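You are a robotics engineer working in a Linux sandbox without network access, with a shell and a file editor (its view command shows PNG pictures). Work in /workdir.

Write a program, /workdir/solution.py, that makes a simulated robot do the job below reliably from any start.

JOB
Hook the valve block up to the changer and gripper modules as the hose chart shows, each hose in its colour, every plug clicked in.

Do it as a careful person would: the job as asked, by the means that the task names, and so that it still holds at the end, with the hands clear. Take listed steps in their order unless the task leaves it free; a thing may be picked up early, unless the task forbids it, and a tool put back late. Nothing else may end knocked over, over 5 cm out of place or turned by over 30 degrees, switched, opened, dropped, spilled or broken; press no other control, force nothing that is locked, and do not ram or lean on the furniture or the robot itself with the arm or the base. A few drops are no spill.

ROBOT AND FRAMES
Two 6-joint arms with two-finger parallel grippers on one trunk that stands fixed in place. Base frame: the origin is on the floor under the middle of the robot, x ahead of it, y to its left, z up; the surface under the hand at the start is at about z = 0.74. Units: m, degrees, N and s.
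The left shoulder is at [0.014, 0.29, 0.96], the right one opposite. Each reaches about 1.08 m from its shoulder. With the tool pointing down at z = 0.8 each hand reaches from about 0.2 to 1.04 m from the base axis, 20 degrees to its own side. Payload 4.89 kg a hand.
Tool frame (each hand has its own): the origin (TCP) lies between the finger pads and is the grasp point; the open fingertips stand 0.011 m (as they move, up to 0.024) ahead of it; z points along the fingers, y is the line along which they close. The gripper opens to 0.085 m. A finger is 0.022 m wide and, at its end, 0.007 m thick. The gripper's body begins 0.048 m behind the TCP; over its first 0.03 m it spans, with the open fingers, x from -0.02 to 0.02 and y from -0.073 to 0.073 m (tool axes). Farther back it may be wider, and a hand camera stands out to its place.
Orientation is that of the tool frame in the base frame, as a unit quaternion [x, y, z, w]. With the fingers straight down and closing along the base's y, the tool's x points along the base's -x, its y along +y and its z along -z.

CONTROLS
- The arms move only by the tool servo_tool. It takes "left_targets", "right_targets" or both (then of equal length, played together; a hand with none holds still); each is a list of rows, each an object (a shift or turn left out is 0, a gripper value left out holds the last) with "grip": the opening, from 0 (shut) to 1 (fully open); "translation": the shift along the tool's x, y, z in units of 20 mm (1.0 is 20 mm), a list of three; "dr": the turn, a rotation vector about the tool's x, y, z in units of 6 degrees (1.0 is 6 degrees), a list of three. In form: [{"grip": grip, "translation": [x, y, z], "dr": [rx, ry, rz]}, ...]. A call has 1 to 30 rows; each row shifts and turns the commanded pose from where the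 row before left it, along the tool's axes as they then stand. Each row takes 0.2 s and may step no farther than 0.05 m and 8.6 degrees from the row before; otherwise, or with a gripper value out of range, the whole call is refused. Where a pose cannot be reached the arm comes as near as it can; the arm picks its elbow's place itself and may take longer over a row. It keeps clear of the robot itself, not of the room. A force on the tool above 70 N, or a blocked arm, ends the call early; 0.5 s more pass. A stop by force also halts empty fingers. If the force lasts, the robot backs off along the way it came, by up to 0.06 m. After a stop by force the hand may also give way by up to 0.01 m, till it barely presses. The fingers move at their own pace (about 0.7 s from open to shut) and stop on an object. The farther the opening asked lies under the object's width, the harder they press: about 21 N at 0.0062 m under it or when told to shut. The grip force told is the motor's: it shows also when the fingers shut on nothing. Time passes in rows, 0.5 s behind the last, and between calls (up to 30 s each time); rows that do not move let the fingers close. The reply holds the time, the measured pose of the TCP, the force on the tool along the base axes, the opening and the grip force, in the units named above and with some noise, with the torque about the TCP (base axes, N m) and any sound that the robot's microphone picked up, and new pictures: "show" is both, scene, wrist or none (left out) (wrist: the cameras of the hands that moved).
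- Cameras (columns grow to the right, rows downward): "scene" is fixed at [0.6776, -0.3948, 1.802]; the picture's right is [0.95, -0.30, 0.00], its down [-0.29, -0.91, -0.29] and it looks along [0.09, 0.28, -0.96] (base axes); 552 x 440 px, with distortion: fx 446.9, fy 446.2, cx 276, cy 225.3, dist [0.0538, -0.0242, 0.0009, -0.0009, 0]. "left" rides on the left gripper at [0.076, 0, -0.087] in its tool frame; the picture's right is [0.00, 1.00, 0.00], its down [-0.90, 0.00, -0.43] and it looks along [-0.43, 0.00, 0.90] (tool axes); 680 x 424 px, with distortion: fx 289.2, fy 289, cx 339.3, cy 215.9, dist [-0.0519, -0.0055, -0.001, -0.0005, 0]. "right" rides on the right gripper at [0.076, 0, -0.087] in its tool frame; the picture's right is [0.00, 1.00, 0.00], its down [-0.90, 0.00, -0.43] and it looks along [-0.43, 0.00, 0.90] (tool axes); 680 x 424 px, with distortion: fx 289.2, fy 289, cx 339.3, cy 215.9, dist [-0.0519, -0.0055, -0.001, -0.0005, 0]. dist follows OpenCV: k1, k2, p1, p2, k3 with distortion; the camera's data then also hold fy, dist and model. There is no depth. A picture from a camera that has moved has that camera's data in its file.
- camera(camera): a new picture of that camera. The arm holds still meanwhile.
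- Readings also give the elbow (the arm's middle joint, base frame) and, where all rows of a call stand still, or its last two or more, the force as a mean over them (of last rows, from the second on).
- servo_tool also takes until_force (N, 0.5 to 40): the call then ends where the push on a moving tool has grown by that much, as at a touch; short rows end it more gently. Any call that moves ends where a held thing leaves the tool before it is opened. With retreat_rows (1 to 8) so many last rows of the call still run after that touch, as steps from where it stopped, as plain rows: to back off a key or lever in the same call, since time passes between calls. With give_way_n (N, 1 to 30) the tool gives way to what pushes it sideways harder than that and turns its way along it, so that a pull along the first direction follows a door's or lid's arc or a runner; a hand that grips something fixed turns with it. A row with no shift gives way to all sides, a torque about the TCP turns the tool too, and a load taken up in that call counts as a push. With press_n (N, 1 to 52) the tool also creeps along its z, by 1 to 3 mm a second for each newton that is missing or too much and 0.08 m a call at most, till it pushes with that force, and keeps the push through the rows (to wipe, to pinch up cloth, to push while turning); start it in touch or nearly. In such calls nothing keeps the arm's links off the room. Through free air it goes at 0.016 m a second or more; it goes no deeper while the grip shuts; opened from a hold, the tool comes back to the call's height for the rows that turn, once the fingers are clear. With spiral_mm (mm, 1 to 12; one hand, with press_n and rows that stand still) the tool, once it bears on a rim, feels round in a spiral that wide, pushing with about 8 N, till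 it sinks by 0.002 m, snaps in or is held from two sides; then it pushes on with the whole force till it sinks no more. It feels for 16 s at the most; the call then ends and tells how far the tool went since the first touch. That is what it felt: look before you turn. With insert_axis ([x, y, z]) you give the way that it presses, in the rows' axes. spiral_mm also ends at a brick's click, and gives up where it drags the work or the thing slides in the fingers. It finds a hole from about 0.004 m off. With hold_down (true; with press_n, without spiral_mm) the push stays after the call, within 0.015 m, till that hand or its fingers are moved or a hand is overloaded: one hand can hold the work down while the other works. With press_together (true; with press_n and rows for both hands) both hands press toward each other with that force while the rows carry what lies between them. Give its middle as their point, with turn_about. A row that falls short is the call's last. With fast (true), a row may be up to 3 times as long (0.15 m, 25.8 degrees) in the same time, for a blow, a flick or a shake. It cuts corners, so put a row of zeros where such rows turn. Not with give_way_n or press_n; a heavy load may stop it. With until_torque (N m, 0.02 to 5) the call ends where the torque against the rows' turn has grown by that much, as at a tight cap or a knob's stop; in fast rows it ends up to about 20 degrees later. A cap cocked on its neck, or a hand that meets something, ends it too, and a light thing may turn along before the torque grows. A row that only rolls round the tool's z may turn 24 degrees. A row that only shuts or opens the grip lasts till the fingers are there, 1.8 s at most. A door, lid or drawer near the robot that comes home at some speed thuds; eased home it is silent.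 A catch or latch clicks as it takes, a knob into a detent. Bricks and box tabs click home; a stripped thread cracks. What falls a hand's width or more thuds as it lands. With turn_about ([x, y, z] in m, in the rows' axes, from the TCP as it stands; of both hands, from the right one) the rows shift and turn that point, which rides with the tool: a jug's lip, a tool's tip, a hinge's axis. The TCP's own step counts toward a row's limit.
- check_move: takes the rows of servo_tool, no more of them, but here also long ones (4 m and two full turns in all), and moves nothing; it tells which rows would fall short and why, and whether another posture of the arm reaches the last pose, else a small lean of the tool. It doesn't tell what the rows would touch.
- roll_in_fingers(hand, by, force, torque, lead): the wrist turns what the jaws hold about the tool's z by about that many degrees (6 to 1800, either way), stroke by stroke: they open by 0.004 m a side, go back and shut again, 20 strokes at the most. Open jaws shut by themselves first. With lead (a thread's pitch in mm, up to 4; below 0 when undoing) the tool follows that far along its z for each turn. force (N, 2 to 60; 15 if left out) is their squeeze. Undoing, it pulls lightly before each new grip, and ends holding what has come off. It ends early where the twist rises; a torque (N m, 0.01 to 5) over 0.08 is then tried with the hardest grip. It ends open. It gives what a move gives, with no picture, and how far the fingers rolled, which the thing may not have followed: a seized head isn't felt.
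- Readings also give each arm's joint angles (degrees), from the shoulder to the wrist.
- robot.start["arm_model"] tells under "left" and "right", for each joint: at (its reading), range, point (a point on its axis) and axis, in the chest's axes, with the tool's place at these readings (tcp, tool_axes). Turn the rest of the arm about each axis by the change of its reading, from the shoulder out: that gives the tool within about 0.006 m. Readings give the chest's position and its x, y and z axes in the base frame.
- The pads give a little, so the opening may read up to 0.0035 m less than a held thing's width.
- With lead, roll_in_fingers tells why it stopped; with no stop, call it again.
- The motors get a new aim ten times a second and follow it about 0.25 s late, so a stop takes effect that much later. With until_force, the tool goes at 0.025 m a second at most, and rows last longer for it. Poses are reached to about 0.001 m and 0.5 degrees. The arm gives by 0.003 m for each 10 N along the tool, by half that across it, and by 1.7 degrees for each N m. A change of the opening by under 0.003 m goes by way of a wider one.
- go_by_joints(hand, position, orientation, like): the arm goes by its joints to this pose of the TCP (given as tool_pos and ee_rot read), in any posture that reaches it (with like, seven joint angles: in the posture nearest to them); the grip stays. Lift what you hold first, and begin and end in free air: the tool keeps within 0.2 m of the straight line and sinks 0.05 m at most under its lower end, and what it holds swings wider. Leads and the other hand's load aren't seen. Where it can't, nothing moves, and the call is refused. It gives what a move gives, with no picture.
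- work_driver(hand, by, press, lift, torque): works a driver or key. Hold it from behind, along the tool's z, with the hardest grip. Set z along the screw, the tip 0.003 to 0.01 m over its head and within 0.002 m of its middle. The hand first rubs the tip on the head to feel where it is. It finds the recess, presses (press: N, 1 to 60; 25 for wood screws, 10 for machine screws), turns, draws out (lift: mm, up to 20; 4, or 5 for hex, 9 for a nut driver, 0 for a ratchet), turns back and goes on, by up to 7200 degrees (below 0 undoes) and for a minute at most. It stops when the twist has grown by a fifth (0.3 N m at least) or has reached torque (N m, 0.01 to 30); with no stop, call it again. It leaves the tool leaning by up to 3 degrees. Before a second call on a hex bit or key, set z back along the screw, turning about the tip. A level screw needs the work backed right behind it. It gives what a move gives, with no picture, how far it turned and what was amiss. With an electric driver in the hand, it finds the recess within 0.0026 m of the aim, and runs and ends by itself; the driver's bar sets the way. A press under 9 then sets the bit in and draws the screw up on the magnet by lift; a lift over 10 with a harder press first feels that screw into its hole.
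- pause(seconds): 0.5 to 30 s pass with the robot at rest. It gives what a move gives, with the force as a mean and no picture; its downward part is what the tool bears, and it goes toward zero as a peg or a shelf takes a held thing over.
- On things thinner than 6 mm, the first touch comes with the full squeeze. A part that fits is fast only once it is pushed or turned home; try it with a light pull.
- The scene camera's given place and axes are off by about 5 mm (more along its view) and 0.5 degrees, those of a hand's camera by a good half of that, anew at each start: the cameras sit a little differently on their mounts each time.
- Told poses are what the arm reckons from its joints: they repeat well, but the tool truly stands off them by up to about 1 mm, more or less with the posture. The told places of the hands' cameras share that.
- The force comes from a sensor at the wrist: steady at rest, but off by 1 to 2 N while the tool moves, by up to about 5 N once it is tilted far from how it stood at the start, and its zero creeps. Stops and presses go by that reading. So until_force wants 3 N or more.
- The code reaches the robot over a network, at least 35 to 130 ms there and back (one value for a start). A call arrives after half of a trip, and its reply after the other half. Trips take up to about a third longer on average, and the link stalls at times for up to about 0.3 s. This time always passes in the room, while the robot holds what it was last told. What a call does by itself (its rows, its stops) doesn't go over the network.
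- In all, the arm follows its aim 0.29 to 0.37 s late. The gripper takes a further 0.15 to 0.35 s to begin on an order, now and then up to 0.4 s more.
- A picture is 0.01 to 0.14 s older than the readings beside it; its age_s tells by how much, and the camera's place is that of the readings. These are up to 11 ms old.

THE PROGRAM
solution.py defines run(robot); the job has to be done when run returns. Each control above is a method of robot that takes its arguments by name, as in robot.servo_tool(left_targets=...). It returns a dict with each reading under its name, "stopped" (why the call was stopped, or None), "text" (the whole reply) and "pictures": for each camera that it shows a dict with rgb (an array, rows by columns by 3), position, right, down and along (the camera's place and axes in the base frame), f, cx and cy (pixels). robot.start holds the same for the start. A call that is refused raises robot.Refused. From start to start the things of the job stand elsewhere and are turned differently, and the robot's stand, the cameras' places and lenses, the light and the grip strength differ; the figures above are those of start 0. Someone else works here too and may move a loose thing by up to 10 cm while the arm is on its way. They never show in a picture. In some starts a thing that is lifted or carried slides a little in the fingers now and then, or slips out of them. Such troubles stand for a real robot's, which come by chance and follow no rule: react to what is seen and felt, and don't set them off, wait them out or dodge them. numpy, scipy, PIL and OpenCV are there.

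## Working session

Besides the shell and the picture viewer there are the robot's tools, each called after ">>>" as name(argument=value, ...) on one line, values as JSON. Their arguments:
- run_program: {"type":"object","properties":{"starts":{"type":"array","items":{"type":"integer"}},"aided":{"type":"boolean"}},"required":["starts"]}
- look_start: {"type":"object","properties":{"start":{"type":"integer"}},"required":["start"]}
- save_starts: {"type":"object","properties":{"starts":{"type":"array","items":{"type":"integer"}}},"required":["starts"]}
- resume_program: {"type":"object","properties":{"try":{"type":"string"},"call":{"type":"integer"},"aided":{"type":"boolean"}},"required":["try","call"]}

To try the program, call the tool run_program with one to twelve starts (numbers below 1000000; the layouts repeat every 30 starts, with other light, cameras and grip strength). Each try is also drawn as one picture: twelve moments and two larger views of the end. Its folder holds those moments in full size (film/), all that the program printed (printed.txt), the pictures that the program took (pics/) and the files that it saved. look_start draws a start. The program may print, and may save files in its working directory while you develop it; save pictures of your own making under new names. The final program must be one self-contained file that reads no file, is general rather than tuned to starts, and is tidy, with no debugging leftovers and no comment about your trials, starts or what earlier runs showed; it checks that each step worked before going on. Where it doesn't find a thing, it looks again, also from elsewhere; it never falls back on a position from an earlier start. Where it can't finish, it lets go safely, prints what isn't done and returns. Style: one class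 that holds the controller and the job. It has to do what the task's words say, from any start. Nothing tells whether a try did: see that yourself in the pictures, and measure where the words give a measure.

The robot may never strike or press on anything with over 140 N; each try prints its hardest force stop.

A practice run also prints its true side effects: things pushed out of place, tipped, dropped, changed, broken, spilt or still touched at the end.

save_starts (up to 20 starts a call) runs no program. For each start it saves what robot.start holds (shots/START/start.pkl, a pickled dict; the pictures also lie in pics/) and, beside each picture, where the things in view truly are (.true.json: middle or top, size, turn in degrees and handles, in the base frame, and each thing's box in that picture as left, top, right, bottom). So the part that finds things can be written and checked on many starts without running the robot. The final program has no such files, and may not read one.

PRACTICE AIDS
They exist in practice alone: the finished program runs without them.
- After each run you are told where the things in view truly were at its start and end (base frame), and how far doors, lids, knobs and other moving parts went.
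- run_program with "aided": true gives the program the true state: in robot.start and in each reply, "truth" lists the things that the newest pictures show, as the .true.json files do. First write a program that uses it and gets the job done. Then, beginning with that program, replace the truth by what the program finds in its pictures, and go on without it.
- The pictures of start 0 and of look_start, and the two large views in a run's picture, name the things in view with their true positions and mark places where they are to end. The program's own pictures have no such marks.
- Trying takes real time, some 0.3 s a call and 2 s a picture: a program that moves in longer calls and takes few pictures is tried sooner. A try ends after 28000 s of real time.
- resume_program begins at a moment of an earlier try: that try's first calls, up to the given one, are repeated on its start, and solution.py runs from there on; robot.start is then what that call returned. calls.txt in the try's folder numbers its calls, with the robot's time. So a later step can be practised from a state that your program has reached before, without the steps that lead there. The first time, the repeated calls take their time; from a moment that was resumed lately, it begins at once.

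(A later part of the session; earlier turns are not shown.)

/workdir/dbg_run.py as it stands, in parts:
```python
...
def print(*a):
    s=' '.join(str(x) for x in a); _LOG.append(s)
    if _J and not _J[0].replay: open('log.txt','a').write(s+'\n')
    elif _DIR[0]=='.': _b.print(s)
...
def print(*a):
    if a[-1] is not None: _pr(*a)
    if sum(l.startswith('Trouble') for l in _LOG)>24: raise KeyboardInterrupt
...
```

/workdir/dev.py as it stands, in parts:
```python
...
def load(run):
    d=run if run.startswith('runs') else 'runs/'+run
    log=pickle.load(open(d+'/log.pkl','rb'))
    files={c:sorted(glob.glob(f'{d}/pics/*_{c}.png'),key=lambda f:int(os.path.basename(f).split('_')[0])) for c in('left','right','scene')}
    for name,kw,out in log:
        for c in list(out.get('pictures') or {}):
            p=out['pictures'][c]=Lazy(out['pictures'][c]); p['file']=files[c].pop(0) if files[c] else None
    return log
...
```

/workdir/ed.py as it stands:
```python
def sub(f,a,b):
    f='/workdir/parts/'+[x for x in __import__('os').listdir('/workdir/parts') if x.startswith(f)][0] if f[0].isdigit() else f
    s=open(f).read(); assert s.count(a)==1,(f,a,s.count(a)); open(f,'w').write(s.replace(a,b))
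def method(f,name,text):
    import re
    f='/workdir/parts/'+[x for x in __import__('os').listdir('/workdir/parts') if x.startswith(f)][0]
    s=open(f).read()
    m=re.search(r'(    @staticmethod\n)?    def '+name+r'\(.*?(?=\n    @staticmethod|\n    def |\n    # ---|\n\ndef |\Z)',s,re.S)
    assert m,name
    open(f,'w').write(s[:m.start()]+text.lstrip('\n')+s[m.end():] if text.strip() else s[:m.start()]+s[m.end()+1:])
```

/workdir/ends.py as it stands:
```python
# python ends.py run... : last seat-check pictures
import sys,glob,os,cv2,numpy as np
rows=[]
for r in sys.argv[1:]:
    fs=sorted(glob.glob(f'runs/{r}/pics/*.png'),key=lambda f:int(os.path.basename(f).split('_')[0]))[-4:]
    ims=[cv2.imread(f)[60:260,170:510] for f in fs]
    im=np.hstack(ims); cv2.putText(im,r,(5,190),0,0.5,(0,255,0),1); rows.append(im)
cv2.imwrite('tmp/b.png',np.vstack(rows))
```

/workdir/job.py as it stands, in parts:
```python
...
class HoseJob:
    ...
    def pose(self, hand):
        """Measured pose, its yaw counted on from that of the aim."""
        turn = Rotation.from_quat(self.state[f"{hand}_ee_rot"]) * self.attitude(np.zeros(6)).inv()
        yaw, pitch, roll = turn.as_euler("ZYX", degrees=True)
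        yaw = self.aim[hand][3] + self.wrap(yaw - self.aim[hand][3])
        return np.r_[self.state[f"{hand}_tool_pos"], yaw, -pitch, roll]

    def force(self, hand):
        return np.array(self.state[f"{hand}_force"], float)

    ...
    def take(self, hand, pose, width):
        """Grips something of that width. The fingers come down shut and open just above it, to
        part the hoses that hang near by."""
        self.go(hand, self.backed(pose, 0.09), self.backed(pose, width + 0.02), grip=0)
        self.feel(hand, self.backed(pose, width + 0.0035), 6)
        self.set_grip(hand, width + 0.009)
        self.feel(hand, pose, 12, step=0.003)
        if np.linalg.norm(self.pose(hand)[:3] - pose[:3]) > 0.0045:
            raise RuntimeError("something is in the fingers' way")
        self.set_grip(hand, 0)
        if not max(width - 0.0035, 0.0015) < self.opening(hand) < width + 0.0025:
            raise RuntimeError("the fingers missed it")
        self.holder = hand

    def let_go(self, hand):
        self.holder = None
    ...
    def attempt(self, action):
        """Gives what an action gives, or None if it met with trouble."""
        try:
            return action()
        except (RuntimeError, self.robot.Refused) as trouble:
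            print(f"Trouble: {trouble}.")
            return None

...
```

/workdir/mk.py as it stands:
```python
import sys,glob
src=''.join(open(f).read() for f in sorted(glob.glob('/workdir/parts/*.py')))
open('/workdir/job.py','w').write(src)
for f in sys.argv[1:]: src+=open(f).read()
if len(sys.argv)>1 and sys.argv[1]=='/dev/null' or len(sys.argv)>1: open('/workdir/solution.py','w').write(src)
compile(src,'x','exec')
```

View /workdir/tmp/a.png

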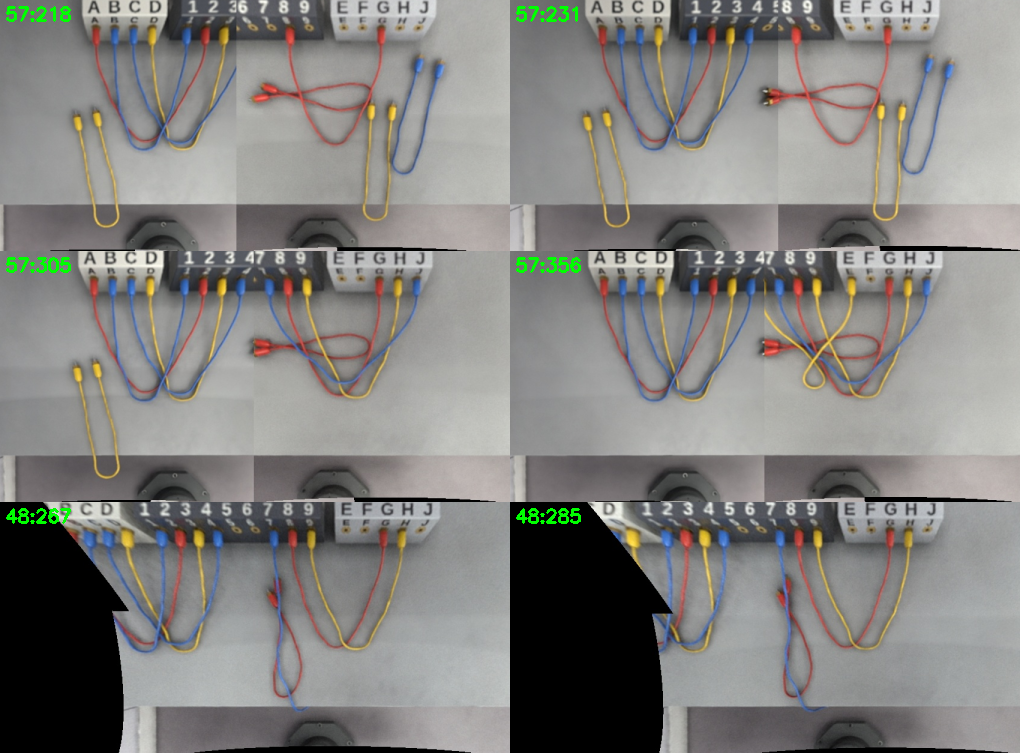

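```bash
cd /workdir; python - <<'E'
import glob,re
n=0;hist={}
for f in sorted(glob.glob('runs/01[1239]_*/log.txt')):
    L=open(f).read().split('\n')
    for i,l in enumerate(L):
        m=re.search(r'take short ([\d.]+) op ([\d.]+) F (.*)',l)
        if m and float(m[2])>0.008:
            n+=1
            s=float(m[1]); hist[round(s*1000)]=hist.get(round(s*1000),0)+1
            if s>0.0018:
                nxt=[]
                for k in L[i+1:i+12]:
                    if 'survey' in k: break
                    nxt.append(re.sub(r'\s+\[\d+\] ','',k)[:60])
                print(f.split('/')[1],l.strip(),'|',' ; '.join(nxt))
print(n,sorted(hist.items()))
E
grep -h Trouble runs/01[1239]_*/log.txt | sort | uniq -c | sort -rn
```

```text
011_start0 [50] take short 0.0027 op 0.014 F [-0.3 -0.6  2.6] | held_plug [-0.0004,-0.0004,-0.0003] tilt 20 was 20 ; push 0.0047  ; push 0.0158 snap
011_start0 [91] take short 0.0024 op 0.014 F [ 3.1 -0.6  5.6] | held_plug [0.0005,0.0,0.0004] tilt 20 was 20 ; push 0.0041  ; push 0.0140 snap
011_start14 [68] take short 0.0021 op 0.014 F [0.6 0.1 3.5] | held_plug [0.001,0.0,0.0007] tilt 20 was 20 ; push 0.0071  ; push 0.0097 snap
012_start31 [87] take short 0.0027 op 0.0141 F [-1.6  1.4  5.4] | held_plug [0.0009,0.0,0.0006] tilt 20 was 20 ; push 0.0081  ; push 0.0111 snap
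012_start32 [378] take short 0.0028 op 0.014 F [2.7 0.  3.1] | held_plug [0.0009,-0.0,0.0007] tilt 20 was 20 ; push 0.0060  ; push 0.0084 snap ; check_seats missing  ; 
013_start35 [261] take short 0.0046 op 0.0136 F [3.3 0.7 7.4] | servo heard thud stopped in row 14 (right hand): the held th ; Trouble: a move ended early: stopped in row 14 (right hand):
013_start36 [354] take short 0.0025 op 0.0139 F [ 3.5 -1.2  4.3] | held_plug [0.0014,0.0,0.001] tilt 20 was 20 ; push 0.0056  ; push 0.0080 snap ; check_seats missing  ; 
013_start38 [162] take short 0.0019 op 0.014 F [-1.8  0.9  6.2] | held_plug [0.0012,-0.0,0.0009] tilt 20 was 20 ; push 0.0069  ; push 0.0091 snap
013_start39 [200] take short 0.0027 op 0.014 F [ 1.8 -0.4  2.4] | held_plug [0.0012,-0.0,0.0008] tilt 20 was 20 ; push 0.0059  ; push 0.0083 snap
013_start39 [348] take short 0.0026 op 0.0137 F [ 3.  -0.7  6.4] | held_plug [0.0019,0.0,0.0014] tilt 20 was 20 ; push 0.0078  ; push 0.0104 snap
013_start42 [284] take short 0.0033 op 0.014 F [4.  1.8 7.3] | held_plug [0.0017,-0.0,0.0013] tilt 20 was 20 ; push 0.0040  ; push 0.0068 snap
013_start46 [237] take short 0.0024 op 0.014 F [2.2 0.7 3.6] | held_plug [0.0004,0.0,0.0003] tilt 20 was 20 ; push 0.0078  ; push 0.0102 snap
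013_start47 [221] take short 0.0031 op 0.0145 F [ 0.8 -0.9  5.9] | held_plug [0.0027,0.0,0.002] tilt 20 was 20 ; push 0.0073  ; push 0.0095 snap
019_start49 [204] take short 0.0030 op 0.014 F [2.  0.  4.6] | held_plug [0.0008,-0.0,0.0006] tilt 20 was 20 ; push 0.0042  ; push 0.0081 snap
019_start49 [259] take short 0.0024 op 0.014 F [-2.5  0.8  5.3] | held_plug [0.0016,-0.0,0.0012] tilt 28 was 28 ; push 0.0045  ; push 0.0087 snap
019_start49 [342] take short 0.0029 op 0.014 F [0.2 0.5 3.2] | held_plug [0.0016,-0.0,0.0012] tilt 20 was 20 ; push 0.0065  ; push 0.0093 snap
019_start51 [352] take short 0.0026 op 0.014 F [ 0.8 -1.2  5.8] | held_plug [0.0009,0.0,0.0007] tilt 20 was 20 ; push 0.0061  ; push 0.0079 snap ; check_seats missing  ; 
019_start52 [196] take short 0.0025 op 0.0141 F [0.6 2.  3.6] | held_plug [0.0009,0.0,0.0006] tilt 20 was 20 ; push 0.0048  ; push 0.0077 snap
019_start55 [281] take short 0.0029 op 0.0136 F [3.1 0.1 4.2] | held_plug [0.001,-0.0,0.0007] tilt 20 was 20 ; push 0.0067  ; push 0.0086 snap
019_start55 [331] take short 0.0021 op 0.0136 F [ 2.6 -0.2  4.9] | held_plug [0.0008,-0.0,0.0006] tilt 20 was 20 ; push 0.0087 snap
019_start57 [226] take short 0.0034 op 0.0137 F [-0.9 -0.5  6.2] | Trouble: a move ended early: stopped in row 7 (right hand): 
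019_start58 [50] take short 0.0023 op 0.0139 F [ 1.3 -1.3  5.1] | held_plug [0.0008,-0.0,0.0006] tilt 20 was 20 ; push 0.0058  ; push 0.0121 snap
019_start58 [329] take short 0.0031 op 0.0139 F [0.  3.3 7.8] | held_plug [-0.0006,-0.0,-0.0004] tilt 20 was 20 ; push 0.0030  ; push 0.0071 snap
019_start59 [255] take short 0.0029 op 0.014 F [-1.   1.   5.9] | held_plug [0.0024,0.0,0.0018] tilt 20 was 20 ; push 0.0073  ; push 0.0096 snap
535 [(0, 257), (1, 246), (2, 17), (3, 14), (5, 1)]
     11 Trouble: the plug can't be got at.
     11 Trouble: something is in the fingers' way.
      9 Trouble: the fingers missed it.
      5 Trouble: the hose's other end is not in sight.
      3 Trouble: the plug would not click in.
      2 Trouble: the plug is not where it was seen.
      1 Trouble: the hose is not where it was seen.
      1 Trouble: a move ended early: stopped in row 7 (right hand): the held thing left the tool; the commanded pose is now the measured one.
      1 Trouble: a move ended early: stopped in row 3 (left hand): the held thing left the tool; the commanded pose is now the measured one.
      1 Trouble: a move ended early: stopped in row 2 (right hand): the force on the tool changed by as much as was asked; the commanded pose now lies on the row's line, as far along as the tool got.
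      1 Trouble: a move ended early: stopped in row 14 (right hand): the held thing left the tool; the commanded pose is now the measured one.
      1 Trouble: a hand ended off its aim.
```

```bash
cd /workdir; cat > tmp/short.py <<'E'
import pickle,glob,numpy as np
from scipy.spatial.transform import Rotation
out=[]
for f in sorted(glob.glob('runs/01[1239]_*/log.pkl')):
    L=pickle.load(open(f,'rb'))
    for i in range(2,len(L)-3):
        n,kw,o=L[i]
        if kw.get('until_force')!=12: continue
        h='left' if 'left_targets' in kw else 'right'
        g=L[i-1][1].get(f'{h}_targets',[{}])[0].get('grip')
        if g is None or abs(g-0.023/0.085)>1e-3: continue
        p=L[i-1][2]
        goal=np.array(p[f'{h}_tool_pos'])+Rotation.from_quat(p[f'{h}_ee_rot']).apply(np.sum([r['translation'] for r in kw[f'{h}_targets']],0)*0.02)
        d=np.array(o[f'{h}_tool_pos'])-goal
        o2=L[i+1][2]; closed=L[i+1][1].get(f'{h}_targets',[{}])[0].get('grip')==0
        d2=np.array(o2[f'{h}_tool_pos'])-goal
        lost=any('left the tool' in (L[k][2]['stopped'] or '') for k in range(i+2,min(i+7,len(L))))
        if np.linalg.norm(d)>0.0026 or lost: out.append((d[2],f.split('/')[1],i,np.round(d*1000,1),round(np.linalg.norm(d)*1000,1),np.round(d2*1000,1) if closed else None,o2[f'{h}_opening'] if closed else '', o[f'{h}_force'],'LOST' if lost else ''))
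for o in sorted(out,key=lambda o:o[0]): print(*o[1:])
E
python tmp/short.py
```

```text
019_start55 330 [ 1.6 -0.7  2.3] 2.9 [ 1.2 -0.3  2. ] 0.0136 [1.2, -1.2, 6.0] 
012_start31 86 [1.  0.3 2.5] 2.8 [ 0.6 -0.2  2.4] 0.0141 [-0.8, 2.3, 6.8] 
013_start47 29 [-0.3  0.6  2.7] 2.7 [-0.5  0.4 -0.4] 0.0139 [-2.5, -0.8, 5.7] 
019_start58 328 [-0.6  0.2  2.7] 2.8 [-0.3  1.1  3. ] 0.0139 [-2.1, 1.3, 7.0] 
012_start32 377 [-0.1 -0.2  2.7] 2.7 [ 1.1 -0.5  2.9] 0.014 [-0.7, 1.4, 4.4] 
013_start36 353 [-0.6 -1.   2.8] 3.0 [ 0.6 -0.8  2.9] 0.0139 [-0.2, -3.0, 2.9] 
013_start42 283 [0.9 1.  3. ] 3.3 [1.3 0.5 3.2] 0.014 [-0.3, 3.0, 7.2] 
019_start57 225 [ 1.3 -0.5  3.1] 3.3 [ 0.7 -1.2  2.7] 0.0137 [0.6, -0.9, 4.8] LOST
013_start39 347 [ 1.  -0.6  3.4] 3.6 [ 1.1 -0.3  3.2] 0.0137 [-0.4, -1.5, 7.6] 
011_start14 299 [0.1 0.9 3.4] 3.6 [-0.2  0.2  1.4] 0.014 [0.2, 2.0, 5.9] 
019_start49 258 [-0.9 -0.2  3.4] 3.6 [-0.1 -0.4  2.1] 0.014 [-3.4, 0.6, 7.0] 
013_start35 260 [0.4 0.9 3.5] 3.7 [1.6 0.9 3.7] 0.0136 [1.1, 1.6, 6.1] LOST
012_start31 188 [0.7 1.3 3.5] 3.8 [0.1 0.1 1.3] 0.0141 [1.0, 1.9, 6.4] 
019_start59 254 [0.2 1.  3.8] 3.9 [0.5 0.3 2.8] 0.014 [-3.8, 1.6, 7.9] 
019_start48 342 [-0.9 -0.2  3.8] 3.9 [-0.5 -0.6  2. ] 0.0029 [-3.7, -0.9, 7.3] 
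011_start14 67 [-0.1 -0.8  4.2] 4.2 [-0.7 -0.3  2.1] 0.014 [-1.1, -0.3, 6.3] 
013_start42 252 [-0.3  0.3  4.5] 4.5 None  [-3.7, -3.7, 10.3] 
019_start50 103 [-1.3 -0.4  4.8] 5.0 None  [0.7, -0.2, 0.2] 
012_start31 177 [0.1 1.6 5. ] 5.3 None  [-0.9, -0.2, 2.8] 
019_start55 318 [ 1.2 -1.3  5.4] 5.7 None  [1.1, -0.1, 0.7] 
019_start55 250 [-0.6 -1.   6. ] 6.1 None  [0.8, 0.5, 1.9] 
013_start46 327 [-2.1 -0.2  8.7] 9.0 None  [-0.1, 0.8, 3.3] 
019_start57 214 [ 1.4 -3.4 11.4] 12.0 None  [-1.7, 0.4, 2.9] 
019_start49 308 [-1.3 -3.2 12.2] 12.7 None  [-0.7, 1.3, 1.5] 
019_start48 331 [-2.9 -0.5 12.5] 12.9 None  [-2.3, -0.8, 2.3] 
019_start49 297 [-1.6 -3.7 12.7] 13.3 None  [-1.1, 1.0, 2.4] 
019_start57 312 [ 3.3 -6.9 13.8] 15.8 None  [-1.3, 0.2, 3.3] 
```

```bash
cd /workdir; cp job.py tmp/job_v3.py; python - <<'E'
from ed import *
sub('60','''        if np.linalg.norm(self.pose(hand)[:3] - pose[:3]) > 0.0045:
            raise RuntimeError("something is in the fingers' way")
''','''        if self.distance(hand, pose) > 0.0045:
            raise RuntimeError("something is in the fingers' way")
''')
sub('60','''            raise RuntimeError("the fingers missed it")
''','''            raise RuntimeError("the fingers missed it")
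        if self.distance(hand, pose) > 0.003:
            raise RuntimeError("the grip is too shallow to hold")
''')
sub('10','''    def force(self, hand):
''','''    def distance(self, hand, pose):
        return np.linalg.norm(self.pose(hand)[:3] - pose[:3])

    def force(self, hand):
''')
sub('70','except (RuntimeError, self.robot.Refused)','except (RuntimeError, ValueError, self.robot.Refused)')
E
python mk.py; diff tmp/job_v3.py job.py; cp job.py solution.py; python -c "import ast;ast.parse(open('solution.py').read())"; awk 'length>120' solution.py; grep -n -E "open\(|pickle|debug|truth" solution.py
```

```text
108a109,111
>     def distance(self, hand, pose):
>         return np.linalg.norm(self.pose(hand)[:3] - pose[:3])
> 
840c843
<         if np.linalg.norm(self.pose(hand)[:3] - pose[:3]) > 0.0045:
---
>         if self.distance(hand, pose) > 0.0045:
844a848,849
>         if self.distance(hand, pose) > 0.003:
>             raise RuntimeError("the grip is too shallow to hold")
1286c1291
<         except (RuntimeError, self.robot.Refused) as trouble:
---
>         except (RuntimeError, ValueError, self.robot.Refused) as trouble:
```

>>> run_program(starts=[60,61,62,63,64,65,66,67,68,69,70,71])

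```text
start 60: the program ran to its end; ended at 1189 s after 399 calls; force stops 0; side effects: none; picture: runs/021_start60/film.png
truly, at the start (base frame, m): blue hose middle [0.677, -0.047, 0.743]; blue plug middle [0.808, -0.036, 0.747], turned -94.0 degrees; blue plug middle [0.804, -0.079, 0.747], turned -94.0 degrees; red hose middle [0.651, 0.137, 0.743]; red plug middle [0.782, 0.148, 0.747], turned -95.0 degrees; red plug middle [0.778, 0.104, 0.747], turned -95.0 degrees; yellow hose middle [0.823, 0.37, 0.743]; yellow plug middle [0.953, 0.394, 0.747], turned -89.0 degrees; yellow plug middle [0.953, 0.349, 0.747], turned -89.0 degrees; blue hose middle [0.791, -0.513, 0.743]; blue plug middle [0.901, -0.439, 0.747], turned -66.0 degrees; blue plug middle [0.919, -0.479, 0.747], turned -66.0 degrees; red hose middle [0.741, 0.073, 0.743]; red plug middle [0.862, 0.125, 0.747], turned -112.0 degrees; red plug middle [0.845, 0.084, 0.747], turned -112.0 degrees; yellow hose middle [0.726, 0.187, 0.743]
truly, at the end (base frame, m): blue hose middle [0.813, 0.117, 0.769]; blue plug middle [0.893, 0.239, 0.78], turned -89.0 degrees; blue plug middle [0.894, 0.105, 0.78], turned 90.0 degrees; red hose middle [0.775, 0.174, 0.759]; red plug middle [0.894, 0.275, 0.78], turned -90.0 degrees; red plug middle [0.894, 0.07, 0.78], turned -90.0 degrees; yellow hose middle [0.768, 0.102, 0.764]; yellow plug middle [0.894, 0.17, 0.78], turned -90.0 degrees; yellow plug middle [0.894, 0.035, 0.78], turned -90.0 degrees; blue hose middle [0.789, 0.098, 0.762]; blue plug middle [0.894, 0.0, 0.78], turned -90.0 degrees; blue plug middle [0.894, 0.205, 0.78], turned -90.0 degrees; red hose middle [0.831, -0.175, 0.76]; red plug middle [0.894, -0.275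, 0.78], turned -90.0 degrees; red plug middle [0.894, -0.035, 0.78], turned -90.0 degrees; yellow hose middle [0.771, -0.148, 0.761]
Trouble: the hose's other end is not in sight.

start 61: the program ran to its end; ended at 1378 s after 493 calls; force stops 0; side effects: none; picture: runs/021_start61/film.png
truly, at the start (base frame, m): blue hose middle [0.674, 0.01, 0.745]; blue plug middle [0.804, 0.028, 0.747], turned -89.0 degrees; blue plug middle [0.803, -0.013, 0.747], turned -94.0 degrees; red hose middle [0.706, 0.161, 0.744]; red plug middle [0.833, 0.184, 0.747], turned -92.0 degrees; red plug middle [0.837, 0.143, 0.747], turned -91.0 degrees; yellow hose middle [0.836, 0.376, 0.743]; yellow plug middle [0.951, 0.439, 0.747], turned -71.0 degrees; yellow plug middle [0.966, 0.398, 0.747], turned -71.0 degrees; blue hose middle [0.834, -0.41, 0.743]; blue plug middle [0.963, -0.384, 0.747], turned -88.0 degrees; blue plug middle [0.964, -0.428, 0.747], turned -88.0 degrees; red hose middle [0.721, 0.028, 0.745]; red plug middle [0.844, 0.066, 0.747], turned -85.0 degrees; red plug middle [0.856, 0.023, 0.747], turned -84.0 degrees; yellow hose middle [0.716, 0.212, 0.744]
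truly, at the end (base frame, m): blue hose middle [0.774, 0.154, 0.759]; blue plug middle [0.893, 0.255, 0.78], turned -90.0 degrees; blue plug middle [0.894, 0.05, 0.78], turned -90.0 degrees; red hose middle [0.775, 0.221, 0.757]; red plug middle [0.894, 0.325, 0.78], turned -90.0 degrees; red plug middle [0.894, 0.12, 0.78], turned -90.0 degrees; yellow hose middle [0.772, 0.149, 0.764]; yellow plug middle [0.894, 0.22, 0.78], turned -90.0 degrees; yellow plug middle [0.894, 0.085, 0.78], turned -89.0 degrees; blue hose middle [0.784, -0.191, 0.764]; blue plug middle [0.894, -0.055, 0.78], turned -90.0 degrees; blue plug middle [0.894, -0.33, 0.78], turned -90.0 degrees; red hose middle [0.775, -0.173, 0.763]; red plug middle [0.893, -0.09, 0.781], turned -90.0 degrees; red plug middle [0.894, -0.26, 0.78], turned -90.0 degrees; yellow hose middle [0.773, -0.094, 0.762]
Trouble: a move ended early: stopped in row 13 (right hand): the held thing left the tool; the commanded pose is now the measured one.
Trouble: the plug can't be got at.
Trouble: the grip is too shallow to hold.
Trouble: a move ended early: stopped in row 4 (left hand): the force on the tool changed by as much as was asked; the commanded pose now lies on the row's line, as far along as the tool got.
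Trouble: the fingers missed it.
Trouble: the fingers missed it.
Trouble: the plug can't be got at.
Trouble: a move ended early: stopped in row 4 (left hand): the force on the tool changed by as much as was asked; the commanded pose now lies on the row's line, as far along as the tool got.

start 62: the program ran to its end; ended at 1607 s after 542 calls; force stops 0; side effects: none; picture: runs/021_start62/film.png
truly, at the start (base frame, m): blue hose middle [0.708, -0.001, 0.743]; blue plug middle [0.836, 0.026, 0.747], turned -87.0 degrees; blue plug middle [0.838, -0.018, 0.747], turned -87.0 degrees; red hose middle [0.684, 0.208, 0.745]; red plug middle [0.816, 0.199, 0.747], turned -99.0 degrees; red plug middle [0.804, 0.155, 0.747], turned -103.0 degrees; yellow hose middle [0.807, 0.413, 0.743]; yellow plug middle [0.935, 0.441, 0.747], turned -87.0 degrees; yellow plug middle [0.937, 0.397, 0.747], turned -87.0 degrees; blue hose middle [0.619, -0.322, 0.743]; blue plug middle [0.75, -0.312, 0.747], turned -96.0 degrees; blue plug middle [0.746, -0.356, 0.747], turned -96.0 degrees; red hose middle [0.709, 0.108, 0.743]; red plug middle [0.84, 0.119, 0.747], turned -95.0 degrees; red plug middle [0.837, 0.075, 0.747], turned -95.0 degrees; yellow hose middle [0.621, 0.228, 0.743]
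truly, at the end (base frame, m): blue hose middle [0.768, 0.222, 0.76]; blue plug middle [0.894, 0.289, 0.78], turned -90.0 degrees; blue plug middle [0.894, 0.155, 0.78], turned -91.0 degrees; red hose middle [0.775, 0.222, 0.758]; red plug middle [0.894, 0.324, 0.78], turned -90.0 degrees; red plug middle [0.894, 0.12, 0.78], turned -90.0 degrees; yellow hose middle [0.813, -0.127, 0.78]; yellow plug middle [0.894, -0.02, 0.78], turned -90.0 degrees; yellow plug middle [0.894, -0.19, 0.78], turned 90.0 degrees; blue hose middle [0.791, 0.152, 0.764]; blue plug middle [0.894, 0.05, 0.78], turned -90.0 degrees; blue plug middle [0.894, 0.254, 0.78], turned -90.0 degrees; red hose middle [0.771, -0.178, 0.757]; red plug middle [0.894, -0.09, 0.78], turned -90.0 degrees; red plug middle [0.893, -0.26, 0.779], turned -89.0 degrees; yellow hose middle [0.769, 0.154, 0.758]
Trouble: a move ended early: stopped in row 13 (right hand): the held thing left the tool; the commanded pose is now the measured one.
Trouble: the hose's other end is not in sight.
Trouble: the plug is not where it was seen.
Trouble: the plug would not click in.
Trouble: the plug is not where it was seen.
Trouble: the plug can't be got at.
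Trouble: the plug is not where it was seen.
Trouble: the plug can't be got at.
Trouble: the plug is not where it was seen.

start 63: the program ran to its end; ended at 1089 s after 363 calls; force stops 0; side effects: none; picture: runs/021_start63/film.png
truly, at the start (base frame, m): blue hose middle [0.717, -0.015, 0.743]; blue plug middle [0.844, 0.013, 0.747], turned -79.0 degrees; blue plug middle [0.849, -0.032, 0.747], turned -91.0 degrees; red hose middle [0.685, 0.19, 0.743]; red plug middle [0.816, 0.201, 0.747], turned -95.0 degrees; red plug middle [0.812, 0.157, 0.747], turned -95.0 degrees; yellow hose middle [0.797, 0.431, 0.743]; yellow plug middle [0.928, 0.423, 0.747], turned -103.0 degrees; yellow plug middle [0.918, 0.38, 0.747], turned -103.0 degrees; blue hose middle [0.664, -0.4, 0.743]; blue plug middle [0.769, -0.32, 0.747], turned -62.0 degrees; blue plug middle [0.789, -0.359, 0.747], turned -62.0 degrees; red hose middle [0.672, 0.06, 0.743]; red plug middle [0.793, 0.11, 0.747], turned -73.0 degrees; red plug middle [0.803, 0.068, 0.747], turned -76.0 degrees; yellow hose middle [0.609, 0.254, 0.743]
truly, at the end (base frame, m): blue hose middle [0.774, 0.154, 0.761]; blue plug middle [0.894, 0.254, 0.78], turned -90.0 degrees; blue plug middle [0.894, 0.05, 0.78], turned -90.0 degrees; red hose middle [0.775, 0.222, 0.759]; red plug middle [0.894, 0.324, 0.78], turned -90.0 degrees; red plug middle [0.894, 0.12, 0.78], turned -90.0 degrees; yellow hose middle [0.783, -0.104, 0.763]; yellow plug middle [0.892, -0.19, 0.78], turned -90.0 degrees; yellow plug middle [0.894, -0.02, 0.78], turned -90.0 degrees; blue hose middle [0.784, -0.192, 0.764]; blue plug middle [0.894, -0.055, 0.78], turned -90.0 degrees; blue plug middle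 [0.894, -0.33, 0.78], turned -90.0 degrees; red hose middle [0.772, -0.174, 0.757]; red plug middle [0.894, -0.09, 0.78], turned -90.0 degrees; red plug middle [0.894, -0.26, 0.78], turned -90.0 degrees; yellow hose middle [0.769, 0.151, 0.757]

start 64: the program ran to its end; ended at 1350 s after 455 calls; force stops 0; side effects: none; picture: runs/021_start64/film.png
truly, at the start (base frame, m): blue hose middle [0.678, 0.152, 0.745]; blue plug middle [0.806, 0.119, 0.747], turned -106.0 degrees; blue plug middle [0.786, 0.078, 0.747], turned -116.0 degrees; red hose middle [0.678, 0.247, 0.743]; red plug middle [0.802, 0.292, 0.747], turned -80.0 degrees; red plug middle [0.81, 0.249, 0.747], turned -80.0 degrees; yellow hose middle [0.687, 0.54, 0.743]; yellow plug middle [0.814, 0.504, 0.747], turned -115.0 degrees; yellow plug middle [0.795, 0.464, 0.747], turned -115.0 degrees; blue hose middle [0.696, -0.29, 0.743]; blue plug middle [0.821, -0.248, 0.747], turned -81.0 degrees; blue plug middle [0.828, -0.292, 0.747], turned -81.0 degrees; red hose middle [0.716, 0.165, 0.744]; red plug middle [0.838, 0.21, 0.747], turned -83.0 degrees; red plug middle [0.85, 0.166, 0.747], turned -80.0 degrees; yellow hose middle [0.628, 0.415, 0.743]
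truly, at the end (base frame, m): blue hose middle [0.769, 0.325, 0.758]; blue plug middle [0.894, 0.389, 0.78], turned -90.0 degrees; blue plug middle [0.894, 0.255, 0.78], turned -90.0 degrees; red hose middle [0.78, -0.001, 0.761]; red plug middle [0.894, 0.115, 0.78], turned -90.0 degrees; red plug middle [0.894, -0.125, 0.78], turned -90.0 degrees; yellow hose middle [0.767, 0.251, 0.76]; yellow plug middle [0.892, 0.319, 0.78], turned -90.0 degrees; yellow plug middle [0.894, 0.185, 0.78], turned -90.0 degrees; blue hose middle [0.783, -0.093, 0.764]; blue plug middle [0.893, 0.045, 0.78], turned -90.0 degrees; blue plug middle [0.894, -0.23, 0.78], turned -90.0 degrees; red hose middle [0.792, 0.332, 0.775]; red plug middle [0.894, 0.22, 0.78], turned 100.0 degrees; red plug middle [0.894, 0.425, 0.78], turned 88.0 degrees; yellow hose middle [0.771, 0.0, 0.758]
Trouble: the plug can't be got at.
Trouble: the plug can't be got at.
Trouble: the grip is too shallow to hold.
Trouble: the fingers missed it.
Trouble: a move ended early: stopped in row 2 (left hand): the force on the tool changed by as much as was asked; the commanded pose now lies on the row's line, as far along as the tool got.

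start 65: the program ran to its end; ended at 1131 s after 383 calls; force stops 0; side effects: none; picture: runs/021_start65/film.png
truly, at the start (base frame, m): blue hose middle [0.704, 0.026, 0.744]; blue plug middle [0.835, 0.03, 0.747], turned -98.0 degrees; blue plug middle [0.829, -0.014, 0.747], turned -102.0 degrees; red hose middle [0.709, 0.208, 0.744]; red plug middle [0.839, 0.201, 0.747], turned -105.0 degrees; red plug middle [0.83, 0.157, 0.747], turned -105.0 degrees; yellow hose middle [0.618, 0.369, 0.743]; yellow plug middle [0.749, 0.38, 0.747], turned -95.0 degrees; yellow plug middle [0.745, 0.336, 0.747], turned -95.0 degrees; blue hose middle [0.772, -0.403, 0.743]; blue plug middle [0.902, -0.385, 0.747], turned -92.0 degrees; blue plug middle [0.901, -0.429, 0.747], turned -92.0 degrees; red hose middle [0.695, 0.104, 0.743]; red plug middle [0.825, 0.116, 0.747], turned -94.0 degrees; red plug middle [0.822, 0.072, 0.747], turned -94.0 degrees; yellow hose middle [0.661, 0.271, 0.743]
truly, at the end (base frame, m): blue hose middle [0.768, 0.217, 0.761]; blue plug middle [0.893, 0.289, 0.779], turned -90.0 degrees; blue plug middle [0.894, 0.155, 0.78], turned -90.0 degrees; red hose middle [0.772, -0.175, 0.757]; red plug middle [0.893, -0.09, 0.779], turned -91.0 degrees; red plug middle [0.894, -0.26, 0.78], turned -90.0 degrees; yellow hose middle [0.784, -0.104, 0.763]; yellow plug middle [0.894, -0.19, 0.78], turned -91.0 degrees; yellow plug middle [0.894, -0.02, 0.78], turned -90.0 degrees; blue hose middle [0.784, -0.191, 0.763]; blue plug middle [0.894, -0.055, 0.78], turned -90.0 degrees; blue plug middle [0.894, -0.33, 0.78], turned -91.0 degrees; red hose middle [0.774, 0.228, 0.76]; red plug middle [0.894, 0.324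, 0.78], turned -90.0 degrees; red plug middle [0.893, 0.12, 0.779], turned -76.0 degrees; yellow hose middle [0.768, 0.152, 0.759]
Trouble: something is in the fingers' way.
Trouble: the grip is too shallow to hold.

start 66: the program ran to its end; ended at 1228 s after 401 calls; force stops 0; side effects: none; picture: runs/021_start66/film.png
truly, at the start (base frame, m): blue hose middle [0.727, 0.133, 0.743]; blue plug middle [0.858, 0.128, 0.747], turned -102.0 degrees; blue plug middle [0.849, 0.084, 0.747], turned -102.0 degrees; red hose middle [0.663, 0.293, 0.744]; red plug middle [0.797, 0.305, 0.747], turned -98.0 degrees; red plug middle [0.786, 0.253, 0.747], turned -93.0 degrees; yellow hose middle [0.687, 0.404, 0.743]; yellow plug middle [0.782, 0.495, 0.747], turned -56.0 degrees; yellow plug middle [0.806, 0.458, 0.747], turned -56.0 degrees; blue hose middle [0.773, -0.375, 0.743]; blue plug middle [0.873, -0.29, 0.747], turned -59.0 degrees; blue plug middle [0.896, -0.328, 0.747], turned -59.0 degrees; red hose middle [0.713, 0.201, 0.743]; red plug middle [0.844, 0.217, 0.747], turned -93.0 degrees; red plug middle [0.841, 0.173, 0.747], turned -93.0 degrees; yellow hose middle [0.656, 0.322, 0.744]
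truly, at the end (base frame, m): blue hose middle [0.768, 0.319, 0.761]; blue plug middle [0.894, 0.389, 0.78], turned -90.0 degrees; blue plug middle [0.894, 0.255, 0.78], turned -90.0 degrees; red hose middle [0.784, -0.005, 0.768]; red plug middle [0.894, -0.125, 0.78], turned 90.0 degrees; red plug middle [0.894, 0.115, 0.78], turned 88.0 degrees; yellow hose middle [0.771, -0.012, 0.768]; yellow plug middle [0.894, 0.08, 0.78], turned 91.0 degrees; yellow plug middle [0.894, -0.09, 0.78], turned -90.0 degrees; blue hose middle [0.783, -0.093, 0.764]; blue plug middle [0.892, 0.045, 0.78], turned -90.0 degrees; blue plug middle [0.894, -0.23, 0.78], turned -90.0 degrees; red hose middle [0.787, -0.076, 0.758]; red plug middle [0.894, -0.16, 0.78], turned -90.0 degrees; red plug middle [0.894, 0.01, 0.78], turned -90.0 degrees; yellow hose middle [0.769, 0.248, 0.756]
Trouble: a move ended early: stopped in row 6 (left hand): the force on the tool changed by as much as was asked; the commanded pose now lies on the row's line, as far along as the tool got.

start 67: the program ran to its end; ended at 1070 s after 357 calls; force stops 0; side effects: none; picture: runs/021_start67/film.png
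truly, at the start (base frame, m): blue hose middle [0.715, 0.027, 0.743]; blue plug middle [0.841, 0.063, 0.747], turned -84.0 degrees; blue plug middle [0.846, 0.019, 0.747], turned -84.0 degrees; red hose middle [0.633, 0.229, 0.743]; red plug middle [0.754, 0.23, 0.747], turned -105.0 degrees; red plug middle [0.765, 0.183, 0.747], turned -107.0 degrees; yellow hose middle [0.727, 0.515, 0.743]; yellow plug middle [0.849, 0.465, 0.747], turned -122.0 degrees; yellow plug middle [0.826, 0.428, 0.747], turned -122.0 degrees; blue hose middle [0.726, -0.384, 0.743]; blue plug middle [0.84, -0.319, 0.747], turned -70.0 degrees; blue plug middle [0.855, -0.36, 0.747], turned -70.0 degrees; red hose middle [0.734, 0.178, 0.744]; red plug middle [0.862, 0.208, 0.747], turned -89.0 degrees; red plug middle [0.864, 0.164, 0.747], turned -88.0 degrees; yellow hose middle [0.719, 0.288, 0.743]
truly, at the end (base frame, m): blue hose middle [0.773, 0.201, 0.762]; blue plug middle [0.894, 0.305, 0.78], turned -90.0 degrees; blue plug middle [0.894, 0.1, 0.78], turned -90.0 degrees; red hose middle [0.775, 0.272, 0.759]; red plug middle [0.894, 0.375, 0.78], turned -90.0 degrees; red plug middle [0.894, 0.17, 0.78], turned -90.0 degrees; yellow hose middle [0.771, -0.058, 0.761]; yellow plug middle [0.894, 0.03, 0.78], turned -90.0 degrees; yellow plug middle [0.894, -0.14, 0.78], turned -90.0 degrees; blue hose middle [0.784, -0.143, 0.764]; blue plug middle [0.894, -0.005, 0.78], turned -90.0 degrees; blue plug middle [0.894, -0.28, 0.78], turned -90.0 degrees; red hose middle [0.771, -0.127, 0.758]; red plug middle [0.894, -0.04, 0.78], turned 111.0 degrees; red plug middle [0.894, -0.21, 0.78], turned -90.0 degrees; yellow hose middle [0.768, 0.201, 0.759]

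start 68: the program ran to its end; ended at 1104 s after 367 calls; force stops 0; side effects: none; picture: runs/021_start68/film.png
truly, at the start (base frame, m): blue hose middle [0.723, 0.025, 0.743]; blue plug middle [0.853, 0.071, 0.747], turned -74.0 degrees; blue plug middle [0.847, 0.026, 0.747], turned -79.0 degrees; red hose middle [0.678, 0.185, 0.743]; red plug middle [0.798, 0.239, 0.747], turned -78.0 degrees; red plug middle [0.807, 0.199, 0.747], turned -75.0 degrees; yellow hose middle [0.766, 0.455, 0.743]; yellow plug middle [0.897, 0.468, 0.747], turned -94.0 degrees; yellow plug middle [0.894, 0.424, 0.747], turned -94.0 degrees; blue hose middle [0.762, -0.368, 0.743]; blue plug middle [0.89, -0.339, 0.747], turned -87.0 degrees; blue plug middle [0.893, -0.383, 0.747], turned -87.0 degrees; red hose middle [0.657, 0.141, 0.744]; red plug middle [0.786, 0.144, 0.747], turned -93.0 degrees; red plug middle [0.784, 0.105, 0.747], turned -98.0 degrees; yellow hose middle [0.666, 0.308, 0.743]
truly, at the end (base frame, m): blue hose middle [0.774, 0.204, 0.761]; blue plug middle [0.894, 0.304, 0.78], turned -90.0 degrees; blue plug middle [0.894, 0.1, 0.78], turned -90.0 degrees; red hose middle [0.775, 0.272, 0.758]; red plug middle [0.894, 0.374, 0.78], turned -90.0 degrees; red plug middle [0.894, 0.17, 0.78], turned -90.0 degrees; yellow hose middle [0.771, -0.06, 0.762]; yellow plug middle [0.894, 0.03, 0.78], turned -121.0 degrees; yellow plug middle [0.894, -0.14, 0.78], turned -90.0 degrees; blue hose middle [0.784, -0.143, 0.762]; blue plug middle [0.894, -0.005, 0.78], turned -90.0 degrees; blue plug middle [0.894, -0.28, 0.78], turned -90.0 degrees; red hose middle [0.778, -0.056, 0.764]; red plug middle [0.894, 0.065, 0.78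], turned -90.0 degrees; red plug middle [0.893, -0.175, 0.779], turned -90.0 degrees; yellow hose middle [0.769, 0.2, 0.758]
Trouble: the plug can't be got at.

start 69: the program ran to its end; ended at 1067 s after 366 calls; force stops 0; side effects: none; picture: runs/021_start69/film.png
truly, at the start (base frame, m): blue hose middle [0.705, 0.019, 0.743]; blue plug middle [0.836, 0.029, 0.747], turned -95.0 degrees; blue plug middle [0.832, -0.015, 0.747], turned -95.0 degrees; red hose middle [0.706, 0.194, 0.744]; red plug middle [0.837, 0.191, 0.747], turned -104.0 degrees; red plug middle [0.83, 0.147, 0.747], turned -102.0 degrees; yellow hose middle [0.705, 0.337, 0.743]; yellow plug middle [0.818, 0.405, 0.747], turned -69.0 degrees; yellow plug middle [0.834, 0.364, 0.747], turned -69.0 degrees; blue hose middle [0.715, -0.357, 0.743]; blue plug middle [0.841, -0.32, 0.747], turned -83.0 degrees; blue plug middle [0.846, -0.363, 0.747], turned -83.0 degrees; red hose middle [0.709, 0.088, 0.743]; red plug middle [0.839, 0.11, 0.747], turned -90.0 degrees; red plug middle [0.839, 0.066, 0.747], turned -90.0 degrees; yellow hose middle [0.655, 0.201, 0.744]
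truly, at the end (base frame, m): blue hose middle [0.768, 0.22, 0.761]; blue plug middle [0.894, 0.29, 0.78], turned -90.0 degrees; blue plug middle [0.894, 0.155, 0.78], turned -90.0 degrees; red hose middle [0.774, 0.222, 0.76]; red plug middle [0.894, 0.325, 0.78], turned -90.0 degrees; red plug middle [0.894, 0.12, 0.78], turned -90.0 degrees; yellow hose middle [0.784, -0.106, 0.763]; yellow plug middle [0.894, -0.19, 0.781], turned -89.0 degrees; yellow plug middle [0.894, -0.02, 0.78], turned -90.0 degrees; blue hose middle [0.784, -0.193, 0.764]; blue plug middle [0.894, -0.055, 0.78], turned -90.0 degrees; blue plug middle [0.894, -0.33, 0.78], turned -90.0 degrees; red hose middle [0.772, -0.172, 0.757]; red plug middle [0.893, -0.09, 0.779], turned -90.0 degrees; red plug middle [0.894, -0.26, 0.78], turned -90.0 degrees; yellow hose middle [0.768, 0.153, 0.759]

start 70: the program ran to its end; ended at 1070 s after 366 calls; force stops 0; side effects: none; picture: runs/021_start70/film.png
truly, at the start (base frame, m): blue hose middle [0.727, -0.01, 0.743]; blue plug middle [0.852, 0.031, 0.747], turned -82.0 degrees; blue plug middle [0.859, -0.013, 0.747], turned -82.0 degrees; red hose middle [0.662, 0.176, 0.744]; red plug middle [0.792, 0.189, 0.747], turned -95.0 degrees; red plug middle [0.79, 0.145, 0.747], turned -94.0 degrees; yellow hose middle [0.646, 0.388, 0.743]; yellow plug middle [0.776, 0.372, 0.747], turned -107.0 degrees; yellow plug middle [0.764, 0.329, 0.747], turned -107.0 degrees; blue hose middle [0.709, -0.373, 0.743]; blue plug middle [0.84, -0.355, 0.747], turned -92.0 degrees; blue plug middle [0.838, -0.399, 0.747], turned -92.0 degrees; red hose middle [0.651, 0.026, 0.745]; red plug middle [0.783, 0.044, 0.747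], turned -91.0 degrees; red plug middle [0.778, -0.002, 0.747], turned -91.0 degrees; yellow hose middle [0.733, 0.197, 0.743]
truly, at the end (base frame, m): blue hose middle [0.768, 0.226, 0.76]; blue plug middle [0.894, 0.289, 0.78], turned -90.0 degrees; blue plug middle [0.894, 0.155, 0.78], turned -90.0 degrees; red hose middle [0.775, 0.222, 0.758]; red plug middle [0.894, 0.324, 0.78], turned -90.0 degrees; red plug middle [0.894, 0.12, 0.78], turned -90.0 degrees; yellow hose middle [0.769, 0.156, 0.759]; yellow plug middle [0.894, 0.219, 0.78], turned -90.0 degrees; yellow plug middle [0.894, 0.085, 0.78], turned -90.0 degrees; blue hose middle [0.782, 0.144, 0.767]; blue plug middle [0.894, 0.05, 0.78], turned -90.0 degrees; blue plug middle [0.894, 0.254, 0.78], turned -90.0 degrees; red hose middle [0.779, -0.104, 0.766]; red plug middle [0.894, -0.225, 0.78], turned 90.0 degrees; red plug middle [0.894, 0.015, 0.78], turned 90.0 degrees; yellow hose middle [0.771, -0.105, 0.76]

start 71: the program ran to its end; ended at 1113 s after 364 calls; force stops 0; side effects: none; picture: runs/021_start71/film.png
truly, at the start (base frame, m): blue hose middle [0.708, 0.094, 0.743]; blue plug middle [0.835, 0.128, 0.747], turned -85.0 degrees; blue plug middle [0.839, 0.084, 0.747], turned -85.0 degrees; red hose middle [0.632, 0.204, 0.744]; red plug middle [0.766, 0.237, 0.747], turned -88.0 degrees; red plug middle [0.757, 0.177, 0.747], turned -85.0 degrees; yellow hose middle [0.729, 0.453, 0.743]; yellow plug middle [0.843, 0.518, 0.747], turned -70.0 degrees; yellow plug middle [0.858, 0.477, 0.747], turned -70.0 degrees; blue hose middle [0.648, -0.205, 0.743]; blue plug middle [0.777, -0.23, 0.747], turned -110.0 degrees; blue plug middle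 [0.761, -0.272, 0.747], turned -110.0 degrees; red hose middle [0.728, 0.173, 0.743]; red plug middle [0.849, 0.223, 0.747], turned -83.0 degrees; red plug middle [0.859, 0.18, 0.747], turned -78.0 degrees; yellow hose middle [0.651, 0.327, 0.743]
truly, at the end (base frame, m): blue hose middle [0.774, 0.251, 0.758]; blue plug middle [0.894, 0.354, 0.78], turned -90.0 degrees; blue plug middle [0.894, 0.15, 0.78], turned -90.0 degrees; red hose middle [0.779, -0.005, 0.763]; red plug middle [0.894, 0.115, 0.78], turned -90.0 degrees; red plug middle [0.894, -0.125, 0.78], turned -90.0 degrees; yellow hose middle [0.768, 0.258, 0.761]; yellow plug middle [0.893, 0.32, 0.779], turned -90.0 degrees; yellow plug middle [0.894, 0.185, 0.78], turned -90.0 degrees; blue hose middle [0.784, -0.095, 0.765]; blue plug middle [0.894, 0.045, 0.78], turned -90.0 degrees; blue plug middle [0.894, -0.23, 0.78], turned -90.0 degrees; red hose middle [0.774, 0.318, 0.762]; red plug middle [0.894, 0.425, 0.78], turned -88.0 degrees; red plug middle [0.894, 0.22, 0.78], turned -90.0 degrees; yellow hose middle [0.771, -0.003, 0.758]
```

```bash
cd /workdir; ls runs/021_start60 runs/021_start60/film; cat runs/021_start60/printed.txt | cut -c1-300; python ends.py 021_start60 021_start61 021_start62 021_start63 021_start64 021_start65; cp tmp/b.png tmp/b1.png; python ends.py 021_start66 021_start67 021_start68 021_start69 021_start70 021_start71; cp tmp/b.png tmp/b2.png
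```

```text
runs/021_start60:
calls.txt
film
film.png
pics
printed.txt
solution.py

runs/021_start60/film:
00_0s.png
01_40s.png
02_72s.png
03_128s.png
04_192s.png
05_254s.png
06_362s.png
07_462s.png
08_657s.png
09_912s.png
10_1038s.png
11_1189s.png
Trouble: the hose's other end is not in sight.
```

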